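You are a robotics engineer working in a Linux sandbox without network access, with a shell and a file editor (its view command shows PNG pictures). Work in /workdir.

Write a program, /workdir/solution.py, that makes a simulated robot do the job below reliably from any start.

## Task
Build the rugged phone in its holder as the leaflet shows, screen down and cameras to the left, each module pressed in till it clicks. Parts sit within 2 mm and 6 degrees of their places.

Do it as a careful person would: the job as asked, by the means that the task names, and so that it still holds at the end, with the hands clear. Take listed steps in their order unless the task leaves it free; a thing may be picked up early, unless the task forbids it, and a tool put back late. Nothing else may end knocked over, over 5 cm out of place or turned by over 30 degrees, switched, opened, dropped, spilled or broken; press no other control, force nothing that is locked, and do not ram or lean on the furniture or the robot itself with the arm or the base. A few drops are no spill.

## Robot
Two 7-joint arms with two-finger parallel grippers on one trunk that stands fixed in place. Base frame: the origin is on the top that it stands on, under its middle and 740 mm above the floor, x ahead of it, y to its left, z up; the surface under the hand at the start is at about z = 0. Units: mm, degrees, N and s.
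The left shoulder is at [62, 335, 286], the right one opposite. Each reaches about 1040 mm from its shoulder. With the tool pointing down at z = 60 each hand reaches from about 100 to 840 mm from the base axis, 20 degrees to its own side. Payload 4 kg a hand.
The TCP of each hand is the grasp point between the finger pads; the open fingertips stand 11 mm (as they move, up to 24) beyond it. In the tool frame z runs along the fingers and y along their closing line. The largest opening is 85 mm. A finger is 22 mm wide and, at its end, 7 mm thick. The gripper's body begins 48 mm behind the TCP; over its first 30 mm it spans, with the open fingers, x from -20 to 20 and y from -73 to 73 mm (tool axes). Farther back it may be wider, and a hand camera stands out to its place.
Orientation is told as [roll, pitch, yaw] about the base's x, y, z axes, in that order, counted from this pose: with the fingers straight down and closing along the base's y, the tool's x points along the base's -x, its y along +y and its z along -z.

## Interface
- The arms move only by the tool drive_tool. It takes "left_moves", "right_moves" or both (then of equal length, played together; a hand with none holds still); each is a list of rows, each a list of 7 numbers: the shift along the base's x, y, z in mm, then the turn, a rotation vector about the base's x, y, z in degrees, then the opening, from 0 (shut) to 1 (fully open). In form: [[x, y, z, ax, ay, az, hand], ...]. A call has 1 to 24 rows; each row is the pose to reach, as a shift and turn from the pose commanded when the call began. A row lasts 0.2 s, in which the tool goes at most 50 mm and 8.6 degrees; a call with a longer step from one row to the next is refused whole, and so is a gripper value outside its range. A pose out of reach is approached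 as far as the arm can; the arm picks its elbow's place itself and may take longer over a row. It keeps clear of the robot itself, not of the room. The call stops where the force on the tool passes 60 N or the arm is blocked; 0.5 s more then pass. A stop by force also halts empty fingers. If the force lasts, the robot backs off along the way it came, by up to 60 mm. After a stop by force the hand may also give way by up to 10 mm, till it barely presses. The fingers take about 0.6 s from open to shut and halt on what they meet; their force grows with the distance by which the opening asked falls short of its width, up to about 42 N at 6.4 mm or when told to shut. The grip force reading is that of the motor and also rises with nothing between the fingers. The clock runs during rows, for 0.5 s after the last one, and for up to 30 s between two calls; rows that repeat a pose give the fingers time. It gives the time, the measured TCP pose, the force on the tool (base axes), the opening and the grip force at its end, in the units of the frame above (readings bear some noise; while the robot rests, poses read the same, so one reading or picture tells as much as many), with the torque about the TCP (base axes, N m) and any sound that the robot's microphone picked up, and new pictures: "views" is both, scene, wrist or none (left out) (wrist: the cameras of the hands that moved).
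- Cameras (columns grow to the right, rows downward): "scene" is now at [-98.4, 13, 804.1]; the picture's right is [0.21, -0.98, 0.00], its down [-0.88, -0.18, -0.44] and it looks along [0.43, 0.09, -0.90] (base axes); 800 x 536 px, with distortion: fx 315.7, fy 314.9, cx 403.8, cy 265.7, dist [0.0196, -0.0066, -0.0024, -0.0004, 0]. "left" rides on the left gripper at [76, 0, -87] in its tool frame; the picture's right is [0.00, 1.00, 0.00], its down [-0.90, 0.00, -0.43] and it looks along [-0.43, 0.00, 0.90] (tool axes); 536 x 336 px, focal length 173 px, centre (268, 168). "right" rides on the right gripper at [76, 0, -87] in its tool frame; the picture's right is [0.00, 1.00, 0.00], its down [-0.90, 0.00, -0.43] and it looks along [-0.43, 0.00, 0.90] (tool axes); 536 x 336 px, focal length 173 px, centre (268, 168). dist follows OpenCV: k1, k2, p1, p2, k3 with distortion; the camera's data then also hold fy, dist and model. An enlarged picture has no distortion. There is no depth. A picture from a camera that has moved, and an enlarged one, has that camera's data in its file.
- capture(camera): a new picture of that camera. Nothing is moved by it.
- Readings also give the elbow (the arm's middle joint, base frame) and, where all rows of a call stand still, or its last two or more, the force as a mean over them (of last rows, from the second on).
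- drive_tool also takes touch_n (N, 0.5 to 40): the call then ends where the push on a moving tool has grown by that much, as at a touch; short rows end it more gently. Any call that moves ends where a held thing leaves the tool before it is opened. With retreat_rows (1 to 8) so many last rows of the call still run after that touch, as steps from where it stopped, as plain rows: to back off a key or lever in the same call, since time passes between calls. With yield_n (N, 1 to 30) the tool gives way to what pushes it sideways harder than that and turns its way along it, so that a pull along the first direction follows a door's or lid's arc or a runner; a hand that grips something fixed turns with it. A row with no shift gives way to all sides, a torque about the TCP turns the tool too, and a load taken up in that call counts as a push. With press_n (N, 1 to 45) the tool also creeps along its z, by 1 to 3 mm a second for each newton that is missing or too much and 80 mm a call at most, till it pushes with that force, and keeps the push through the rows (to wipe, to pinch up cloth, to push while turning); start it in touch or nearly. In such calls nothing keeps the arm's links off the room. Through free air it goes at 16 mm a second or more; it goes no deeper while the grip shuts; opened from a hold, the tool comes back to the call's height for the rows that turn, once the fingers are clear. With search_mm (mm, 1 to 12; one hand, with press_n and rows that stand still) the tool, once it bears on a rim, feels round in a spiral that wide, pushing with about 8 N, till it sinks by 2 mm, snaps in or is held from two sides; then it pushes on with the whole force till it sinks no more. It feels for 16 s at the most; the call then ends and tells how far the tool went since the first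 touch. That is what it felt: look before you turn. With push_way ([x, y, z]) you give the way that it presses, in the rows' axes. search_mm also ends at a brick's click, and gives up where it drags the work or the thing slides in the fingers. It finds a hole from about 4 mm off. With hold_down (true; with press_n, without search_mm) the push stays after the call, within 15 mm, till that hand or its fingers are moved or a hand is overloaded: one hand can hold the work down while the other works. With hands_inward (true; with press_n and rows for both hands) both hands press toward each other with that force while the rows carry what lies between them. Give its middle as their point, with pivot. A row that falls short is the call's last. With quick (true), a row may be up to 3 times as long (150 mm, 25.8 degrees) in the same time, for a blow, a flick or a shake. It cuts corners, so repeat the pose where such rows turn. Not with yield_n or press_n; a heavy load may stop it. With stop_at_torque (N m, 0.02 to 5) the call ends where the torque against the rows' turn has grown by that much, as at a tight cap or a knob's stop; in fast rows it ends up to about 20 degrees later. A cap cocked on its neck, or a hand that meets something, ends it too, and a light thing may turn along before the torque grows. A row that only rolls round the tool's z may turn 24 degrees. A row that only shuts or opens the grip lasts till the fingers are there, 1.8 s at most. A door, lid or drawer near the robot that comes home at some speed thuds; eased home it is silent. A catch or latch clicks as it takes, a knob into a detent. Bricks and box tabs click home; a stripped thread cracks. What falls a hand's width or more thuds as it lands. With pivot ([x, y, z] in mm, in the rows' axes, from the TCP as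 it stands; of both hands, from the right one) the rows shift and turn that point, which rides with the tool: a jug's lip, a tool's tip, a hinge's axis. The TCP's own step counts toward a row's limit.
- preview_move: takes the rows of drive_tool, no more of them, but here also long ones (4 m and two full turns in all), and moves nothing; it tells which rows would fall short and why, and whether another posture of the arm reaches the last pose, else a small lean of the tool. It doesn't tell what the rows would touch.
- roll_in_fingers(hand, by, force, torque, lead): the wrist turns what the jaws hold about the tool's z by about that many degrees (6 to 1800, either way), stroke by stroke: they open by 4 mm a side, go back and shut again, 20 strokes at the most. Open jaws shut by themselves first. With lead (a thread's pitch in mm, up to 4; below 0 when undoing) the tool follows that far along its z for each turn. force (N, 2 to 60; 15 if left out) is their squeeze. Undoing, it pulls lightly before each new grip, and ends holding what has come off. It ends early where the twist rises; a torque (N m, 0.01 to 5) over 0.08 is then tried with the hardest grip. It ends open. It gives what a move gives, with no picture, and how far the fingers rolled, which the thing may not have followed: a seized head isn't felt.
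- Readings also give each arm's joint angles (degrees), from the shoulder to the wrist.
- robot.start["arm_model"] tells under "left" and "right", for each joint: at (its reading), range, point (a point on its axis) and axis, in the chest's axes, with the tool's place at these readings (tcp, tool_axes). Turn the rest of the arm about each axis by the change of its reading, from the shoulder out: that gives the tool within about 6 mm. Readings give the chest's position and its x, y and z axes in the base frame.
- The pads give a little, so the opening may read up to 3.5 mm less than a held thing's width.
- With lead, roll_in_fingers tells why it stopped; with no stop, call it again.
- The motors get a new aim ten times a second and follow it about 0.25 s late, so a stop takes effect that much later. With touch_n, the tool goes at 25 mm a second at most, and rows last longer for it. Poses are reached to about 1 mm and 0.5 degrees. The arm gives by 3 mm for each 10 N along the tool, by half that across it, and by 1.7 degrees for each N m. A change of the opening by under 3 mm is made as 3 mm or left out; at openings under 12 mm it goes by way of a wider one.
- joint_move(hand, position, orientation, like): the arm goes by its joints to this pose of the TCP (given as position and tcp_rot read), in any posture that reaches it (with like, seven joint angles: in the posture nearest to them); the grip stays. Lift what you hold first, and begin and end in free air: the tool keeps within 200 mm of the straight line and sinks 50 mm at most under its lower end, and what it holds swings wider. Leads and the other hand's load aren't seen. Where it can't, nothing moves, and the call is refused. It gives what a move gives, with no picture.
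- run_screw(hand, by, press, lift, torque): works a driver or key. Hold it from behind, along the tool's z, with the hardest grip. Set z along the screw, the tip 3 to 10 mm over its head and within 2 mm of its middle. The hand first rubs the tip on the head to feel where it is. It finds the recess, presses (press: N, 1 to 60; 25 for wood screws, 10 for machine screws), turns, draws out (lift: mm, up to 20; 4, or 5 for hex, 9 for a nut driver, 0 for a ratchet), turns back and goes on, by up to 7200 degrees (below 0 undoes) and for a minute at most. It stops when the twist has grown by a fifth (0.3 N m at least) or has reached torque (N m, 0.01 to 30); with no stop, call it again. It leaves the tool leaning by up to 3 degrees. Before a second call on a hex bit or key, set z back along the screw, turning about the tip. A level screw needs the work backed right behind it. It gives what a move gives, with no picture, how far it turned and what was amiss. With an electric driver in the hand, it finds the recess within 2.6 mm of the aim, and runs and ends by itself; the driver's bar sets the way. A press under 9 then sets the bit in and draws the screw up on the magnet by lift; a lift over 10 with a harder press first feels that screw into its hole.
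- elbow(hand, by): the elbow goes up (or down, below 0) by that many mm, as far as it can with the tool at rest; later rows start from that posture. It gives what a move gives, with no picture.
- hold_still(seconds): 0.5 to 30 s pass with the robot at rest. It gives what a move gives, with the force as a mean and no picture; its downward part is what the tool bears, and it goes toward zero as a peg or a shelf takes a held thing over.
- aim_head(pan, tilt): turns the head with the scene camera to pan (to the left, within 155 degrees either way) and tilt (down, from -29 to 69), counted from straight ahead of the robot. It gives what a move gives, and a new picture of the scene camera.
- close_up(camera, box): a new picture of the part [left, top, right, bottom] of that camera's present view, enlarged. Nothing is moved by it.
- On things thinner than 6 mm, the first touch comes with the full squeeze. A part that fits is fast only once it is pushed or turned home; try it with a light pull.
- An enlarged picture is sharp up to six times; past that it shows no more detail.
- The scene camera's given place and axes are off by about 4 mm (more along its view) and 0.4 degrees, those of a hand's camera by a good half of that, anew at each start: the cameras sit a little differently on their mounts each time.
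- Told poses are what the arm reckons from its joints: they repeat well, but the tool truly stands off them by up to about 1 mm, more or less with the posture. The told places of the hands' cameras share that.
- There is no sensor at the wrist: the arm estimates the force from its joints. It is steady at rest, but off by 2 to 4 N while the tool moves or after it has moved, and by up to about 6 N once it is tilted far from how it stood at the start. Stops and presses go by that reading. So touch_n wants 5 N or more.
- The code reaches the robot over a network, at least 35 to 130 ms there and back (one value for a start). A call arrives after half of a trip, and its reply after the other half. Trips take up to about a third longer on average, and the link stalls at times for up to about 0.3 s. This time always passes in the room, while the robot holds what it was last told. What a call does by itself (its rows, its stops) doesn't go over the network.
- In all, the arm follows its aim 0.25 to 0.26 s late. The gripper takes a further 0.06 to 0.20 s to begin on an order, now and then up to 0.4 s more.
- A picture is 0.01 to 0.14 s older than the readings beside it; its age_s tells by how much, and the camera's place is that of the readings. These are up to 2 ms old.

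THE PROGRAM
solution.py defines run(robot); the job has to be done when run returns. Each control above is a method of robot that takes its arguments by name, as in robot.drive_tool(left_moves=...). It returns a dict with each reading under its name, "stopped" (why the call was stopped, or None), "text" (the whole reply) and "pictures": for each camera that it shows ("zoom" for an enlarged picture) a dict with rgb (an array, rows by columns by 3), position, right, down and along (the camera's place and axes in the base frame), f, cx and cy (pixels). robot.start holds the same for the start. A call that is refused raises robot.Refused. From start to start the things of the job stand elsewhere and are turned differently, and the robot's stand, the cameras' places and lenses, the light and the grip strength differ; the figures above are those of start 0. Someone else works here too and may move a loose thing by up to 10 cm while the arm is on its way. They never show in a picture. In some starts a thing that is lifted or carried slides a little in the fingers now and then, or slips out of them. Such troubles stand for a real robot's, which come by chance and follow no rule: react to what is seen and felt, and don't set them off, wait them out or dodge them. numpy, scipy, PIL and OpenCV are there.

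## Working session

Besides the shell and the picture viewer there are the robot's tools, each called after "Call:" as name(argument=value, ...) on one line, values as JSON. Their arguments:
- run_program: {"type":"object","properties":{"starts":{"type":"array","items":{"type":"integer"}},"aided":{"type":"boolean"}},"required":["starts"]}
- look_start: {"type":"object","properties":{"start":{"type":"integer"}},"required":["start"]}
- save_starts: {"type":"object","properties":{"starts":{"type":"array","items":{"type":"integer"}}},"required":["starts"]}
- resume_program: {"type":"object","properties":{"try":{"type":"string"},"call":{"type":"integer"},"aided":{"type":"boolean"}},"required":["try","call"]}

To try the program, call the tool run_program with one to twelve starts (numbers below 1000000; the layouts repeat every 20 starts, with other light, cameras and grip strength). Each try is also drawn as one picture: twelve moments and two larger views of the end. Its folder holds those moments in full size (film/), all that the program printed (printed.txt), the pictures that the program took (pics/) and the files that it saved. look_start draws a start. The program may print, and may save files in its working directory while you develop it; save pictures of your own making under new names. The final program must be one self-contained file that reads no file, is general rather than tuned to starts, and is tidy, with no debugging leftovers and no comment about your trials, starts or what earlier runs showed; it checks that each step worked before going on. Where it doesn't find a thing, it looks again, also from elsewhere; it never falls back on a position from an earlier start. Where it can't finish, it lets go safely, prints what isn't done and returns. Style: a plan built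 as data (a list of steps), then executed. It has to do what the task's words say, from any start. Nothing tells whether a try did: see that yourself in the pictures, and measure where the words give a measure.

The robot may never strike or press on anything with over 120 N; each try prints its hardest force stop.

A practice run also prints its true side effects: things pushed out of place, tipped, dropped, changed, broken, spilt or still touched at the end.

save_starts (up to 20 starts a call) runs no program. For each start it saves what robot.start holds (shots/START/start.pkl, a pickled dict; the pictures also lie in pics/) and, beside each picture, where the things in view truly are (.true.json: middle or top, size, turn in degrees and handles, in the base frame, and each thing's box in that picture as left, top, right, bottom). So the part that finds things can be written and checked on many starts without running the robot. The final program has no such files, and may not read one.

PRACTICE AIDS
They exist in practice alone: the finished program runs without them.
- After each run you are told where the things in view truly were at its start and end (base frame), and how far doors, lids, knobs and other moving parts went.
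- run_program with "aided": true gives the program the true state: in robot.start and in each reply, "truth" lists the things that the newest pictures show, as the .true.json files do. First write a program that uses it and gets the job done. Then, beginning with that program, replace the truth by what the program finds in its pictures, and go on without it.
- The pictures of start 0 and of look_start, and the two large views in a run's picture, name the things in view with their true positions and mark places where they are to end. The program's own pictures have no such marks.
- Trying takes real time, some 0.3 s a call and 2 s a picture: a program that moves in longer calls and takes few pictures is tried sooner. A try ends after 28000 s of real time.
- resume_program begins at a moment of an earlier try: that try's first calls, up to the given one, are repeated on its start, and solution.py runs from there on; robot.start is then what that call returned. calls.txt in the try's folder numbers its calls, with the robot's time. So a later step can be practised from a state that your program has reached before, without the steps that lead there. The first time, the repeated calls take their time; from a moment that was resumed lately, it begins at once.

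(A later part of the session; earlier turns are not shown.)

View /workdir/pics/a.png

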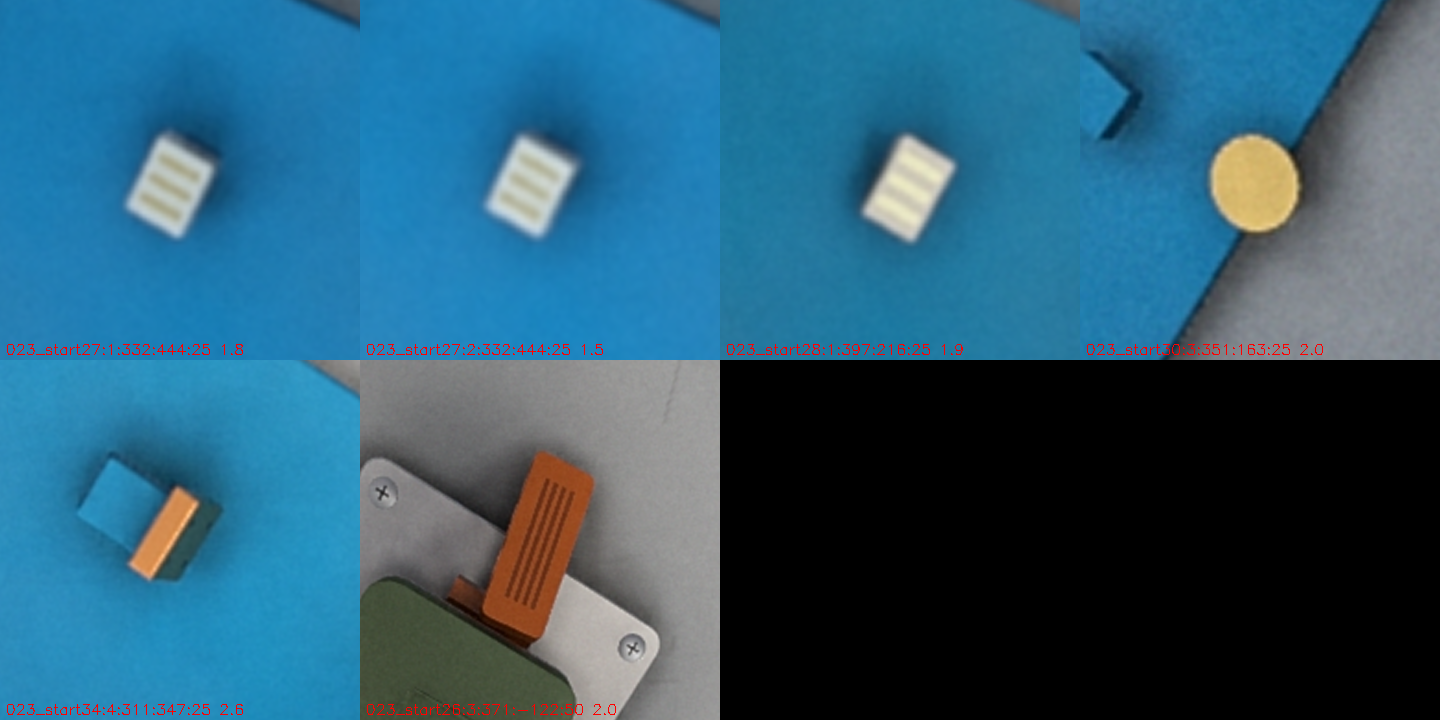

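```bash
cd /workdir && cat mk.sh && wc -l src/*.py && cat src/0_head.py src/2_vision.py src/3_parts.py
```

```text
#!/bin/bash
# mk.sh [RUN PART]
cd /workdir; cat src/[0-9]_*.py > solution.py
if [ -n "$1" ]; then d=$(ls -d /workdir/runs/$1*|head -1); echo "RESUME=('$d/state_$2.pkl','$2')" >> solution.py; grep "^== $2 " $d/log.txt; fi
cd /tmp; python -c "import sys; sys.path.insert(0,'/workdir'); import solution"
   85 src/0_head.py
  175 src/2_vision.py
  150 src/3_parts.py
  274 src/4_find.py
  239 src/5_arm.py
   68 src/6_plan.py
  550 src/7_job.py
   83 src/9_debug.py
 1624 total
"""Builds the rugged phone in its holder, part by part, in the order of the leaflet.

Every part is found in pictures, gripped near the fingertips, set on its seat, looked at and then
pressed with the shut fingertips till it clicks. Lengths are in mm, angles in degrees. A part's own
frame has u along the phone (cameras at -u), v across it and z up from the part's foot.
"""
from contextlib import contextmanager
from dataclasses import dataclass, replace
from functools import cached_property
from itertools import product

import cv2
import numpy as np
from scipy.optimize import least_squares
from scipy.sparse import coo_matrix
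from scipy.sparse.csgraph import dijkstra
from scipy.spatial.transform import Rotation


class Trouble(Exception):
    """Something that did not work out; the step may be tried again."""


# ---------------------------------------------------------------- geometry

SIGNS = (-1, 1)


def turn(vector):
    """The rotation matrix of a rotation vector."""
    return Rotation.from_rotvec(vector, degrees=True).as_matrix()


def turn_vector(matrix):
    return Rotation.from_matrix(matrix).as_rotvec(degrees=True)


def wrap(angle, period=360.0):
    return (angle + period / 2) % period - period / 2


class Pose:
    """A rigid frame: its origin p, and its axes as the columns of R."""

    def __init__(self, p=(0, 0, 0), R=np.eye(3)):
        self.p, self.R = np.array(p, float), np.array(R, float)

    @staticmethod
    def level(x, y, z, yaw=0.0):
        return Pose((x, y, z), turn((0, 0, yaw)))

    def __matmul__(self, other):
        return Pose(self.apply(other.p), self.R @ other.R)

    def apply(self, points):
        return np.asarray(points, float) @ self.R.T + self.p

    def inverse(self):
        return Pose(-self.p @ self.R, self.R.T)

    def shifted(self, by):
        return Pose(self.p + by, self.R)

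    def nudged(self, by):
        """This frame after a shift and a turn (six numbers) in its own axes."""
        return self @ Pose(by[:3], turn(by[3:6]))

    def turned_about(self, point, vector):
        """This frame after a turn about a point, both in the axes that it is given in."""
        return Pose(point, turn(vector)) @ self.shifted(np.negative(point))

    @property
    def yaw(self):
        return np.degrees(np.arctan2(self.R[1, 0], self.R[0, 0]))

    @property
    def tilt(self):
        return np.degrees(np.arccos(np.clip(self.R[2, 2], -1, 1)))


def mean_pose(poses):
    return Pose(np.mean([pose.p for pose in poses], axis=0),
                Rotation.from_matrix([pose.R for pose in poses]).mean().as_matrix())


# ---------------------------------------------------------------- pictures

class View:
    """An enlarged picture with the pose of its camera (axes: right, down, along)."""

    def __init__(self, picture, camera, tool=None, blinds=()):
        self.rgb = np.asarray(picture["rgb"], np.uint8)
        self.f = picture["f"]
        self.centre = np.array([picture["cx"], picture["cy"]])
        self.size = np.array(self.rgb.shape[1::-1])
        self.camera, self.tool = camera, tool
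        self.blinds = list(blinds)

    @cached_property
    def smooth(self):
        return cv2.GaussianBlur(self.rgb.astype(np.float32), (0, 0), 0.9)

    def project(self, points):
        local = (points - self.camera.p) @ self.camera.R
        return self.centre + self.f * local[..., :2] / np.maximum(local[..., 2:], 1.0)

    def contains(self, pixels, margin=0):
        return np.all((pixels > margin) & (pixels < self.size - margin), axis=-1)

    def sample(self, pixels):
        at = (pixels - 0.5).astype(np.float32)
        return cv2.remap(self.smooth, at[..., 0], at[..., 1], cv2.INTER_LINEAR,
                         borderMode=cv2.BORDER_REPLICATE)

    def pixels_per_mm(self, point):
        return self.f / ((point - self.camera.p) @ self.camera.R[:, 2])

    def shows(self, points, solids=()):
        """Which points lie in the picture with no finger and none of the solids before them."""
        free = self.contains(self.project(points), 4)
        for pose, half in [*self.blinds, *solids]:
            local = pose.inverse()
            start = local.apply(self.camera.p)
            ray = local.apply(points) - start
            ray[np.abs(ray) < 1e-9] = 1e-9
            a, b = (-half - start) / ray, (half - start) / ray
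            enter, leave = np.minimum(a, b).max(1), np.maximum(a, b).min(1)
            free &= ~((enter < leave) & (enter < 0.998) & (leave > 0))
        return free

    def trace(self, points, tangents):
        """Where edge points come to lie in the picture, and the directions along and across them."""
        pixels = self.project(points)
        along = self.project(points + 0.1 * tangents) - pixels
        along /= np.maximum(np.linalg.norm(along, axis=1, keepdims=True), 1e-9)
        return pixels, along, along[:, ::-1] * [1, -1]

    def find_edges(self, points, tangents, reach):
        """The nearest strong edge across each point: its pixel, its normal and whether there is one."""
        pixels, along, across = self.trace(points, tangents)
        steps = np.arange(-np.ceil(reach) - 1.5, np.ceil(reach) + 1.6, 0.5)
        line = pixels[:, None] + across[:, None] * steps[:, None]
        profile = np.mean([self.sample(line + along[:, None] * k) for k in (-2, 0, 2)], axis=0)
        slope = np.linalg.norm(profile[:, 2:] - profile[:, :-2], axis=2)
        before, middle, after, steps = slope[:, :-2], slope[:, 1:-1], slope[:, 2:], steps[2:-2]
        peaks = middle * (middle >= before) * (middle >= after) * np.exp(-(steps / reach) ** 2)
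        best = (np.arange(len(points)), peaks.argmax(1))
        a, b, c = before[best], middle[best], after[best]
        offset = steps[best[1]] + 0.25 * np.clip((a - c) / np.minimum(a - 2 * b + c, -1e-6), -1, 1)
        return pixels + across * offset[:, None], across, (peaks[best] > 0) & (b > EDGE_SLOPE)

    def edge_votes(self, points, tangents, shifts):
        """For each shift of the edge points, how many of them lie on edges of the picture."""
        across = self.trace(points, tangents)[2]
        pixels = self.project(points + shifts[:, None])
        slope = np.linalg.norm(self.sample(pixels + across) - self.sample(pixels - across), axis=2)
        return np.tanh(slope / (6 * EDGE_SLOPE)).sum(1)


EDGE_SLOPE = 3.5


def align(views, edges_at, spread, reaches):
    """Fits a model's edges to pictures.

    edges_at(x) gives points and tangents for each view; x starts at zero and is expected to stay
    within about `spread`. Returns x and the share of the points that lie on an edge.
    """
    x = np.zeros(len(spread))
    for reach in reaches:
        found = [view.find_edges(*edges, reach) for view, edges in zip(views, edges_at(x))]

        def gaps(x):
            return np.concatenate([((view.project(points) - pixels) * normals).sum(1)[good]
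                                   for view, (points, _), (pixels, normals, good)
                                   in zip(views, edges_at(x), found)])

        soft = max(0.5, reach / 4)

        def costs(x):
            gap = gaps(x)
            return np.r_[np.sign(gap) * np.sqrt(np.log1p((gap / soft) ** 2)) * EDGE_WEIGHT, x / spread]

        x = least_squares(costs, x, x_scale=spread, max_nfev=15).x
    return x, np.sum(np.abs(gaps(x)) < 1.0) / sum(len(good) for *_, good in found)


EDGE_WEIGHT = 0.7


def grid(steps, dimensions):
    """All points with these steps along each of the first axes, and zero along the others."""
    axes = np.meshgrid(*[steps] * dimensions, *[[0.0]] * (3 - dimensions))
    return np.column_stack([axis.ravel() for axis in axes])


def line_edge(start, end, count):
    start, end = np.array(start, float), np.array(end, float)
    points = start + (end - start) * ((np.arange(count) + 0.5) / count)[:, None]
    return points, np.tile((end - start) / np.linalg.norm(end - start), (count, 1))


def join(edges):
    return np.vstack([points for points, _ in edges]), np.vstack([tangents for _, tangents in edges])


def carried(pose, edges):
    return pose.apply(edges[0]), edges[1] @ pose.R.T


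# ---------------------------------------------------------------- fingers

PAD_HALF_WIDTH, PAD_LENGTH, PAD_THICKNESS, PAD_FACING, PAD_CORNER = 10.95, 37.4, 6.57, 1.58, 4.9


def tip_reach(opening):
    """How far the fingertips stand beyond the TCP."""
    return np.sqrt(57.5 ** 2 - (opening / 2 - 5.5) ** 2) - 33.2


def pad_edges(opening):
    """The edges of the finger pads that the hand camera sees, in the tool frame."""
    x, tip, root = PAD_HALF_WIDTH, tip_reach(opening), tip_reach(opening) - PAD_LENGTH
    corner_x, corner_z = x - 0.17 * PAD_CORNER, tip - 0.45 * PAD_CORNER
    edges = []
    for side in (-1, 1):
        face, seam, back = (side * (opening / 2 + depth) for depth in (0, PAD_FACING, PAD_THICKNESS))
        edges += [line_edge((x, back, tip - 6), (x, back, tip - 10), 4),
                  line_edge((x, seam, tip - 6), (x, seam, root + 2), 12),
                  line_edge((-x, face, tip - 6), (-x, face, root + 5), 12),
                  line_edge((-5, face, tip), (5, face, tip), 6),
                  line_edge((x, seam + 0.6 * side, root), (x, back - 2 * side, root), 5),
                  line_edge((corner_x, face + 0.7 * side, corner_z), (corner_x, back - 0.7 * side, corner_z), 6)]
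    return join(edges)


def finger_soles(closed, opened):
    """Points on the undersides of the pads and of the links behind them, as they go between two openings."""
    x, y = np.array(list(product(np.linspace(-11.4, 11.4, 22), np.linspace(0, 7.2, 8)))).T
    return np.vstack([np.c_[x, side * (opening / 2 + out), np.full(len(x), tip_reach(opening) - back)]
                      for opening in np.linspace(closed, opened, 3) for side in SIGNS
                      for out, back in ((y, 0), (PAD_THICKNESS + 2 * y, 14))])


def calibrate_mount(views, openings):
    """The hand camera's pose in the tool frame, from pictures of the fingers at several openings."""
    told = views[0].camera
    shifts = grid(np.arange(-6, 6.1, 0.5), 3)
    votes = sum(view.edge_votes(*pad_edges(opening), shifts) for view, opening in zip(views, openings))
    rough = told.shifted(-shifts[votes.argmax()])

    def edges_at(x):
        seen = told @ rough.nudged(x).inverse()
        return [carried(seen, pad_edges(opening + slack)) for opening, slack in zip(openings, x[6:])]

    spread = np.r_[3, 3, 3, 0.4, 0.4, 0.4, np.full(len(views), 0.4)]
    x, support = align(views, edges_at, spread, (5, 3, 2, 2))
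    return rough.nudged(x), support


# ---------------------------------------------------------------- what the parts look like

SILVER, GREY, DARK, BLACK = (170, 172, 182), (135, 135, 145), (58, 58, 64), (30, 30, 32)
WHITE, CREAM, GOLD, COPPER = (225, 225, 220), (210, 205, 180), (190, 155, 80), (195, 125, 70)
ORANGE, RED, LENS = (210, 120, 55), (165, 45, 42), (32, 36, 80)
OLIVE, GREEN, BLUE = (85, 108, 62), (55, 90, 72), (45, 65, 115)
BROWN, RUST, MAT = (90, 65, 25), (145, 70, 40), (25, 125, 175)
MAT_HEIGHT, STAND_HEIGHT, BED_HEIGHT = 5.0, 13.0, 20.0


@dataclass(frozen=True)
class Face:
    """A level rectangle or disc on a part. With a depth it is the top of a solid."""
    u: float
    v: float
    z: float
    length: float
    width: float
    colour: tuple = None
    depth: float = 0.0
    corner: float = 0.5
    sharp: bool = True

    @property
    def is_disc(self):
        return self.width == 0

    @property
    def half(self):
        return np.array([self.length, self.width or self.length]) / 2

    def outline(self):
        if self.is_disc:
            angle = np.linspace(0, 2 * np.pi, 48, endpoint=False)
            unit = np.c_[np.cos(angle), np.sin(angle)]
        else:
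            unit = np.array([(-1, -1), (1, -1), (1, 1), (-1, 1)])
        return unit * self.half + (self.u, self.v)

    def edges(self):
        middle = np.array([self.u, self.v, self.z])
        if self.is_disc:
            angle = np.linspace(0, 2 * np.pi, int(8 + 2 * self.length), endpoint=False)
            cos, sin = np.cos(angle), np.sin(angle)
            return middle + self.length / 2 * np.c_[cos, sin, 0 * cos], np.c_[-sin, cos, 0 * cos]
        edges = []
        for along, across in (np.eye(3)[:2], np.eye(3)[1::-1]):
            run, offset = self.half @ along[:2] - self.corner, self.half @ across[:2] * across
            if run > 0.1:
                edges += [line_edge(middle + side * offset - run * along, middle + side * offset + run * along,
                                    int(2.5 * np.sqrt(run)) + 1) for side in (-1, 1)]
        return join(edges)

    def solid(self):
        half = np.r_[self.half * (0.85 if self.is_disc else 1.0), self.depth / 2]
        return Pose((self.u, self.v, self.z - self.depth / 2)), half


def disc(u, v, z, diameter, colour=None, **more):
    return Face(u, v, z, diameter, 0, colour, **more)


def stripes(count, pitch, z, length, width, colour):
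    return [Face(0, (k - (count - 1) / 2) * pitch, z, length, width, colour) for k in range(count)]


def lens(v, z, ring, glass, pupil):
    return [disc(0, v, z, ring, SILVER), disc(0, v, z, glass, BLACK), disc(0, v, z, pupil, LENS)]


def camera_faces(size, height, colour):
    top = height + 1.25
    return [Face(0, 0, height - 0.1, size - 0.13, size - 0.13, colour, height),
            disc(0, 0, top, 0.82 * size, BLACK, sharp=False), *lens(0, top, 0.685 * size, 0.49 * size, 0.211 * size)]


def rim(u, v, z, length, width, colour=None):
    """The low wall round a seat. The seat's own face comes after it and hollows it out."""
    return Face(u, v, z + 1.4, length + 3.2, width and width + 3.2, colour, sharp=False)


def pad(u, v, length, width, colour=GOLD, rim_colour=BLACK):
    """A seat on a circuit board: a flat pad inside a rim."""
    return [rim(u, v, 2, length, width, rim_colour), Face(u, v, 2.05, length + 0.12, width + 0.12, colour)]


def pocket(u, v, length, width):
    """A seat on the frame's floor."""
    return [rim(u, v, 4, length, width, BLACK), Face(u, v, 4.25, length + 0.3, width and width + 0.35, GREY)]


FACES = {
    "holder": [Face(0, 0, 8, 194, 100, SILVER, corner=8, sharp=False), Face(0, 0, 20, 135.7, 47.7, DARK, 12, 2),
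               *[Face(80 * end, 0, 25, 7, 27, ORANGE, sharp=False) for end in SIGNS],
               *[Face(52 * end, 36 * side, 25, 12, 7, ORANGE, sharp=False) for end in SIGNS for side in SIGNS]],
    "frame": [Face(0, 0, 3.8, 151.8, 63.8, GREY, 3.8, 11), *pocket(-67.5, 17.5, 8, 11), *pocket(-67.5, 0, 8, 14),
              *pocket(-67.5, -18, 9, 0), *pocket(-35.5, 0, 48, 52), *pocket(18, 0, 52, 48),
              *pocket(58.5, 13, 21, 22), *pocket(58.5, -13, 21, 22),
              Face(-35.5, 0, 4.05, 30, 34, ORANGE), Face(18, 0, 4.05, 44, 40, DARK),
              Face(-73, 0, 6.4, 2, 8, sharp=False), Face(73, 0, 6.4, 2, 20, sharp=False),
              *[Face(u, 29 * side, 6.4, 16, 2, sharp=False) for u in (-47, 49) for side in SIGNS]],
    "antenna": [Face(0, 0, 4.85, 7.9, 10.9, CREAM, 4.85, 1), *stripes(3, 3, 5.15, 6, 1.3, GOLD)],
    "earpiece": [Face(0, 0, 4.9, 7.95, 13.95, DARK, 4.9, 1), Face(0, 0, 5.05, 6, 11, SILVER),
                 *stripes(5, 1.8, 5.15, 4, 1, BLACK)],
    "motor": [disc(0, 0, 4.1, 9, SILVER, depth=4.1), disc(0, 0, 4.25, 6.9, DARK)],
    "board": [Face(0, 0, 1.85, 47.7, 51.8, GREEN, 1.85, 1), *pad(-15.5, 16, 9, 9), *pad(-15.5, 0, 11, 11),
              *pad(-15.5, -17, 13, 13), *pad(4, 17, 14.4, 12.2, BLACK, SILVER), *pad(4, -17, 14, 12, GOLD, SILVER),
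              *pad(19, 12, 6, 10), *pad(19, -14, 6, 10), Face(4, 1, 6, 13.9, 13, SILVER, 4, 1)],
    "speaker": [Face(0, 0, 5.3, 20.6, 21.7, DARK, 5.3, 3), Face(0, 0, 6.1, 15, 17, SILVER, corner=2),
                *stripes(7, 1.857, 6.15, 10, 1, BLACK)],
    "charge": [Face(0, 0, 1.85, 20.7, 21.8, BLUE, 1.85, 1),
               *[Face(5.27 * end, 7, 2, 7.1, 5, DARK, sharp=False) for end in SIGNS],
               *[Face(5.27 * end, 9.78, 2, 8.4, 0.6, WHITE) for end in SIGNS],
               *[Face(u * end, 7.9, 2, 0.65, 3.6, WHITE) for u in (1.4, 9.15) for end in SIGNS],
               *pad(-5.5, -1, 6, 10), Face(5.5, -1, 5.5, 9, 11, SILVER, 3.5, sharp=False)],
    "card": [Face(0, 0, 3.85, 13.9, 11.9, WHITE, 3.85, 1), Face(0, 0, 4.1, 9, 7, GOLD),
             *stripes(3, 2.33, 4.15, 9, 1.3, BROWN)],
    "shield": [Face(0, 0, 3.85, 13.9, 11.9, COPPER, 3.85, 1),
               *[disc(4 * end, 3 * side, 4.1, 1.15, BLACK) for end in SIGNS for side in SIGNS]],
    "small": camera_faces(9, 5, DARK),
    "medium": camera_faces(11, 5.5, GOLD),
    "large": camera_faces(13, 6, SILVER),
    "cell": [Face(0, 0, 5.7, 51.6, 47.7, DARK, 5.7, 2), Face(-22, -13.95, 6.05, 7.5, 10.6, GOLD),
             rim(6, -10, 6, 26, 22), Face(6, -10, 6.3, 26.4, 22.5), Face(-9, 18.7, 6, 28, 4.4, GREY, sharp=False),
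             Face(0, 11.5, 6, 44, 4, (100, 100, 102), sharp=False)],
    "ribbon": [Face(0, 0, 5.65, 63.5, 9.1, ORANGE), Face(0, 0, 7.7, 13.9, 9.1, ORANGE, 2),
               *[Face(34.75 * end, 0, 7, 6, 10, DARK, 7, sharp=False) for end in SIGNS],
               *[Face(34.7 * end, 0, 7.15, 5, 9, SILVER) for end in SIGNS]],
    "link": [Face(3, 0, 5.4, 12.1, 8.1, RED, 1), Face(-6, 0, 7, 6, 10, RED, 7, sharp=False),
             Face(-6, 0, 7.15, 5, 9, SILVER)],
    "coil": [Face(0, 0, 2.4, 25.9, 21.95, DARK, 2.4, 1), disc(0, 0, 3, 18.35, ORANGE), disc(0, 0, 3, 7.85, DARK)],
    "cover": [Face(0, 0, 11.6, 151.4, 63.4, OLIVE, 11.6, 11), rim(-51, 0, 12, 18, 50), Face(-51, 0, 12.2, 18.4, 50.6),
              disc(-51, 16, 12.1, 7.55, DARK), disc(-51, 0, 12.1, 9.25, DARK), disc(-51, -17, 12.1, 10.9, DARK),
              rim(-24, 0, 12, 12, 0), disc(-24, 0, 12.1, 12.7), rim(28, 0, 12, 50, 18), Face(28, 0, 12.2, 50.4, 18.5)],
    "grip": [Face(0, 0, 3.85, 49.8, 17.9, ORANGE, 3.85, 4), *stripes(4, 2.5, 4.1, 36, 1.33, RUST)],
    "reader": [disc(0, 0, 4, 12, GOLD, depth=4), disc(0, 0, 4.1, 10, BLACK)],
    "window": [Face(0, 0, 3.8, 17.9, 49.8, DARK, 3.8, 4),
               *[face for v in (-16.45, 0, 16.45) for face in lens(v, 4.2, 10.8, 7.75, 3.3)]],
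}

# The turn after which a part looks the same again; a round one has none of its own.
SYMMETRY = {"holder": 180, "antenna": 180, "earpiece": 180, "speaker": 180, "card": 180, "shield": 180,
            "ribbon": 180, "coil": 180, "grip": 180, "window": 180, "small": 90, "medium": 90, "large": 90,
            "motor": 1, "reader": 1}


def moved(faces, by):
    return [replace(face, u=face.u + by[0], v=face.v + by[1], z=face.z + by[2]) for face in faces]
```

```bash
cd /workdir && cat src/4_find.py
```

```text
# ---------------------------------------------------------------- finding a part

class Model:
    """The faces of a part as edges to fit, solids that hide, and a drawing to search for."""

    def __init__(self, faces, symmetry=360):
        self.faces, self.symmetry = faces, symmetry
        self.edges = join([face.edges() for face in faces if face.sharp])
        self.solids = [(pose, half - 0.15) for pose, half in (face.solid() for face in faces if face.depth)]
        outline = np.vstack([face.outline() for face in faces])
        self.half = np.abs(outline).max(0)
        self.top = max(face.z for face in faces)
        self.level = float(np.median(self.edges[0][:, 2]))
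        self.radius = float(np.linalg.norm(outline, axis=1).max())
        self.size = 2 * np.sqrt(self.half.prod())

    def corners(self, pose, margin=0.0):
        box = [(u, v, z) for u in SIGNS for v in SIGNS for z in (0, 1)] * np.r_[self.half + margin, self.top]
        return pose.apply(box)

    def footprint(self, share=1.0):
        """Points all over the plane of its foot, or over the middle of it."""
        return grid(np.linspace(-share, share, 41), 2) * np.r_[self.half, 0]

    def gap(self, pose, other):
        """How far apart its corners lie in two poses, sideways."""
        return float(np.linalg.norm((self.corners(pose) - self.corners(other))[:, :2], axis=1).mean())

    def solids_at(self, pose):
        return [(pose @ middle, half) for middle, half in self.solids]

    def drawing(self, yaw, step):
        """The part seen from above on a mat, and where it covers the mat."""
        fine, reach = 4, int(self.radius / step) + 5
        size = (2 * reach + 1) * fine
        image = np.full((size, size, 4), (*MAT, 0), np.uint8)
        for face in self.faces:
            if face.colour:
                corners = face.outline() @ turn((0, 0, yaw))[:2, :2].T * fine / step + (size - 1) / 2
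                cv2.fillConvexPoly(image, np.round(corners * 16).astype(np.int32), (*face.colour, 255), shift=4)
        image = cv2.resize(image, (size // fine,) * 2, interpolation=cv2.INTER_AREA).astype(np.float32)
        return np.ascontiguousarray(image[..., :3]), image[..., 3] / 255


def top_view(views, centre, reach, step):
    """The pictures laid on a level plane round the centre, with x along the columns and y along the rows."""
    x, y = (np.arange(-int(r / step), int(r / step) + 1) * step for r in np.broadcast_to(reach, 2))
    points = np.stack(np.broadcast_arrays(x[None], y[:, None], 0.0), axis=-1) + centre
    image, border = np.zeros(points.shape, np.float32), np.ones(points.shape[:2])
    for view in views:
        if view.contains(view.project(points[::4, ::4])).any():
            pixels = view.project(points)
            inside = np.minimum(pixels, view.size - pixels).min(2)
            source = cv2.GaussianBlur(view.rgb, (0, 0), 0.4 * step * view.pixels_per_mm(centre))
            at = (pixels - 0.5).astype(np.float32)
            image[inside > border] = cv2.remap(source, at[..., 0], at[..., 1], cv2.INTER_LINEAR)[inside > border]
            border = np.maximum(border, inside)
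    return image, points


def edge_field(image):
    """The direction of the edges at each pixel, whichever of their sides is the brighter."""
    smooth = cv2.GaussianBlur(image, (0, 0), 0.7)
    dx, dy = (cv2.Sobel(smooth, cv2.CV_32F, *order) / 8 for order in ((1, 0), (0, 1)))
    energy = (dx * dx + dy * dy).sum(2, keepdims=True)
    return np.dstack([(dx * dx - dy * dy).sum(2), (2 * dx * dy).sum(2)]) / (energy + 150)


def likeness(model, image, yaws, step):
    """For each pixel, how like the part its colours and edges are (1 at best), and at which yaw."""
    def correlate(a, b):
        return cv2.filter2D(a, -1, b, borderType=cv2.BORDER_CONSTANT)

    field = edge_field(image)
    sums, squares, energy = image.sum(2), (image ** 2).sum(2), (field ** 2).sum(2)
    scores = []
    for yaw in yaws:
        drawing, cover = model.drawing(yaw, step)
        inner = cv2.erode(cover, np.ones((3, 3))) + 0.2 * cover
        outer = cv2.dilate(cover, np.ones((5, 5)))
        count = 3 * inner.sum()
        colours = cv2.GaussianBlur(drawing, (0, 0), 0.6)
        colours -= (colours.sum(2) * inner).sum() / count
        variance = correlate(squares, inner) - correlate(sums, inner) ** 2 / count
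        colour = sum(correlate(image[..., k], colours[..., k] * inner) for k in range(3))
        colour /= np.sqrt((np.maximum(variance, 0) + 30 * count) * ((colours ** 2).sum(2) * inner).sum())
        lines = edge_field(drawing)
        shape = sum(correlate(field[..., k], lines[..., k] * outer) for k in range(2))
        shape /= np.sqrt((correlate(energy, outer) + 0.02 * outer.sum()) * ((lines ** 2).sum(2) * outer).sum())
        scores.append((colour + shape) / 2)
    return np.max(scores, axis=0), np.asarray(yaws)[np.argmax(scores, axis=0)]


def search(model, views, centre, reach, yaws, step, count=1):
    """The likeliest poses of a part whose foot is within reach of the centre, each with its score."""
    margin = model.radius + 4 * step
    image, points = top_view(views, np.add(centre, (0, 0, model.level)), np.add(reach, margin), step)
    score, yaw = likeness(model, image, yaws, step)
    score[np.any(np.abs(points - centre)[..., :2] > np.add(reach, step), axis=2)] = -1
    found = []
    for _ in range(count):
        best = np.unravel_index(score.argmax(), score.shape)
        found.append((float(score[best]), Pose.level(*points[best][:2], centre[2], yaw[best])))
        score[np.linalg.norm(points - points[best], axis=2) < model.half.min()] = -1
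    return found


def candidates(model, views, centre, reach, count=5):
    """Searches a wide area at any yaw, first roughly and then finely."""
    rough, fine = max(1.0, model.size / 22), max(0.45, model.size / 50)
    turn_step = float(np.clip(np.degrees(2.5 * rough / model.radius), 6, 22.5))
    found = []
    for _, pose in search(model, views, centre, reach, np.arange(0, model.symmetry, turn_step), rough, count):
        yaws = np.add.outer(np.arange(0, model.symmetry, 90), np.linspace(-0.7, 0.7, 5) * turn_step)
        found += search(model, views, pose.p, 2 * rough, yaws.ravel() + pose.yaw, fine)
    return found


def blue_mats(views, centre, reach):
    """The pose and the face of each large blue patch."""
    step = 3.0
    image, points = top_view(views, np.r_[centre, MAT_HEIGHT], reach, step)
    blue = (image[..., 2] > 1.5 * image[..., 0] + 15).astype(np.uint8)
    _, labels, boxes, _ = cv2.connectedComponentsWithStats(cv2.morphologyEx(blue, cv2.MORPH_OPEN, np.ones((3, 3))))
    rectangles = [cv2.minAreaRect(points[labels == label][:, :2].astype(np.float32))
                  for label, box in enumerate(boxes) if label and box[-1] * step ** 2 > 9000]
    return [(Pose.level(*middle, 0, yaw), Face(0, 0, MAT_HEIGHT, *np.add(size, step))) for middle, size, yaw in rectangles]


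def visible_edges(model, pose, view):
    points, tangents = model.edges
    seen = view.shows(pose.apply(points), model.solids_at(pose))
    if seen.sum() < 8:
        raise Trouble("it is out of sight")
    return points[seen], tangents[seen]


def best_shift(model, pose, view, shifts):
    """The pose after that one of the shifts which lays most of the model's edges on the picture's."""
    votes = view.edge_votes(*carried(pose, visible_edges(model, pose, view)), shifts)
    return pose.shifted(shifts[votes.argmax()])


def fit(model, pose, views, spread):
    """The pose at which the model's edges lie best on the pictures, and the share of them that do."""
    edges = [visible_edges(model, pose, view) for view in views]
    x, support = align(views, lambda x: [carried(pose.nudged(x), part) for part in edges],
                       np.array(spread, float), (5, 3, 2))
    return pose.nudged(x), support


def fit_level(model, pose, view, reach, spread=(1, 1, 0.4, 1.5, 1.5, 2.5)):
    """Fits a thing of known height that lies within reach of the pose."""
    return fit(model, best_shift(model, pose, view, grid(np.arange(-reach, reach + 0.1, 0.3), 2)), [view], spread)


def fit_height(model, pose, views, reach, spread=(1, 1, 1, 1.5, 1.5, 1.5)):
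    """Fits a thing whose pose agrees with the first view, and whose height is within reach of it."""
    ray = pose.apply((0, 0, model.level)) - views[0].camera.p
    shifts = np.outer(np.arange(-reach, reach + 0.1, 0.3), ray / ray[2])
    return fit(model, best_shift(model, pose, views[1], shifts), views, spread)


def slid_to_height(pose, point, view, height):
    """The pose, moved along the line of sight to one of its points till that point is at a known height."""
    seen = pose.apply(point)
    ray = seen - view.camera.p
    return pose.shifted(ray * (height - seen[2]) / ray[2])


def levelled(pose, point, view, foot):
    """The level pose with its foot at a known height that shows a point where the given pose shows it."""
    seen = slid_to_height(pose, point, view, foot + point[2]).apply(point)
    return Pose.level(*seen, pose.yaw) @ Pose(np.negative(point))


def fit_anyhow(model, pose, views, reach):
    """Fits a thing that may lie at a slant, trying several slants to begin with."""
    middle, results = pose.apply((0, 0, model.level)), []
    slants = np.array([4, 11, 22]) * min(1, 30 / model.radius)
    for slant, bearing in [(0, 0), *product(slants, range(0, 360, 60))]:
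        start = pose.turned_about(middle, slant * turn((0, 0, bearing))[:, 0])
        start, _ = fit_level(model, start, views[0], 2.1, (1.5, 1.5, 2, 3, 3, 3))
        found, support = fit_height(model, start, views, reach, (1, 1, 1, 3, 3, 2))
        results.append((support - 0.002 * found.tilt, found, support))
        if support > 0.95:
            break
    return max(results, key=lambda result: result[0])[1:]


def fit_in_hand(model, held, view, tips):
    """Fits a held thing that may have slid along the pads and turned between them.

    Its distance from the fingertips is hard to see, and is taken to be as it was.
    """
    results = []
    shifts = np.array(list(product(np.arange(-12, 12.1, 0.3), np.arange(-0.9, 1, 0.3), [0]))) @ view.tool.R.T
    for pitch in np.array([0, -5, 5, -11, 11, -18, 18]) * min(1, 40 / model.radius):
        start = best_shift(model, view.tool @ held.turned_about(tips, (0, pitch, 0)), view, shifts)
        pose, support = fit(model, start, [view], (1, 1, 0.4, 1.5, 1.5, 2))
        ray = pose.apply((0, 0, model.level)) - view.camera.p
        error = pose.inverse().apply(view.tool.apply(tips))[2] - held.inverse().apply(tips)[2]
        found = view.tool.inverse() @ pose.shifted(ray * error / (ray @ pose.R[:, 2]))
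        results.append((support - 0.004 * abs(pitch), found, support))
        if support > 0.97:
            break
    return max(results, key=lambda result: result[0])[1:]


class Relief:
    """A map of the heights round a point. Things are poses with faces; later faces replace earlier ones."""

    def __init__(self, things, centre, reach, step):
        self.corner, self.step = centre[:2] - reach, step
        self.map = np.zeros((int(2 * reach / step),) * 2, np.float32)
        for pose, faces in things:
            for face in faces:
                corners = pose.apply(np.insert(face.outline(), 2, face.z, axis=1))
                cv2.fillConvexPoly(self.map, self.cells(corners), float(corners[:, 2].max()))

    def cells(self, points):
        return np.round((points[:, :2] - self.corner) / self.step).astype(np.int32)

    @property
    def points(self):
        """The middle of each cell, at its height."""
        rows, columns = np.indices(self.map.shape) * self.step
        return np.dstack([columns + self.corner[0], rows + self.corner[1], self.map])

    def under(self, points):
        columns, rows = np.clip(self.cells(points), 0, len(self.map) - 1).T
        return self.map[rows, columns]

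    def clearance(self, points):
        return float(np.min(points[:, 2] - self.under(points)))

    def within(self, radius, operation):
        """For each cell, the greatest height within a radius (dilate), or the range of the heights (gradient)."""
        size = 2 * int(round(radius / self.step)) + 1
        return cv2.morphologyEx(self.map, operation, cv2.getStructuringElement(cv2.MORPH_ELLIPSE, (size, size)))

    def cheapest_way(self, costs, start, end):
        """The points from start to end that cross the cells at the least cost."""
        index = np.arange(costs.size).reshape(costs.shape)
        inner = index[1:-1, 1:-1].ravel()
        moves = [(0, 1), (1, 0), (1, 1), (1, -1)]
        sources = np.tile(inner, len(moves))
        targets = np.concatenate([inner + rows * len(index) + columns for rows, columns in moves])
        weights = np.repeat(np.linalg.norm(moves, axis=1), len(inner)) * (costs.flat[sources] + costs.flat[targets])
        first, last = index[tuple(self.cells(np.array([start, end])).T[::-1])]
        graph = coo_matrix((weights, (sources, targets)), shape=(costs.size,) * 2)
        following = dijkstra(graph, directed=False, indices=last, return_predecessors=True)[1]
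        way = [first]
        while way[-1] != last:
            way.append(following[way[-1]])
        return np.vstack([start, self.points.reshape(-1, 3)[way[1:-1]], end])[:, :2]


def spaced_evenly(line, count):
    """So many points at equal distances along a line of points, up to its end."""
    gone = np.r_[0, np.cumsum(np.linalg.norm(np.diff(line, axis=0), axis=1))]
    return np.column_stack([np.interp(np.linspace(0, gone[-1], count + 1)[1:], gone, axis) for axis in line.T])


MODELS = {name: Model(faces, SYMMETRY.get(name, 360)) for name, faces in FACES.items()}


def stand_faces(name):
    """What a part lies on at the start, in the frame of the part."""
    if name == "frame":
        return [Face(0, 0, MAT_HEIGHT - STAND_HEIGHT, 122, 52), *[Face(45 * end, 0, 0, 7, 52) for end in SIGNS]]
    return [] if name == "cover" else [Face(0, 0, 0, *np.maximum(2 * MODELS[name].half - 5, 4))]
```

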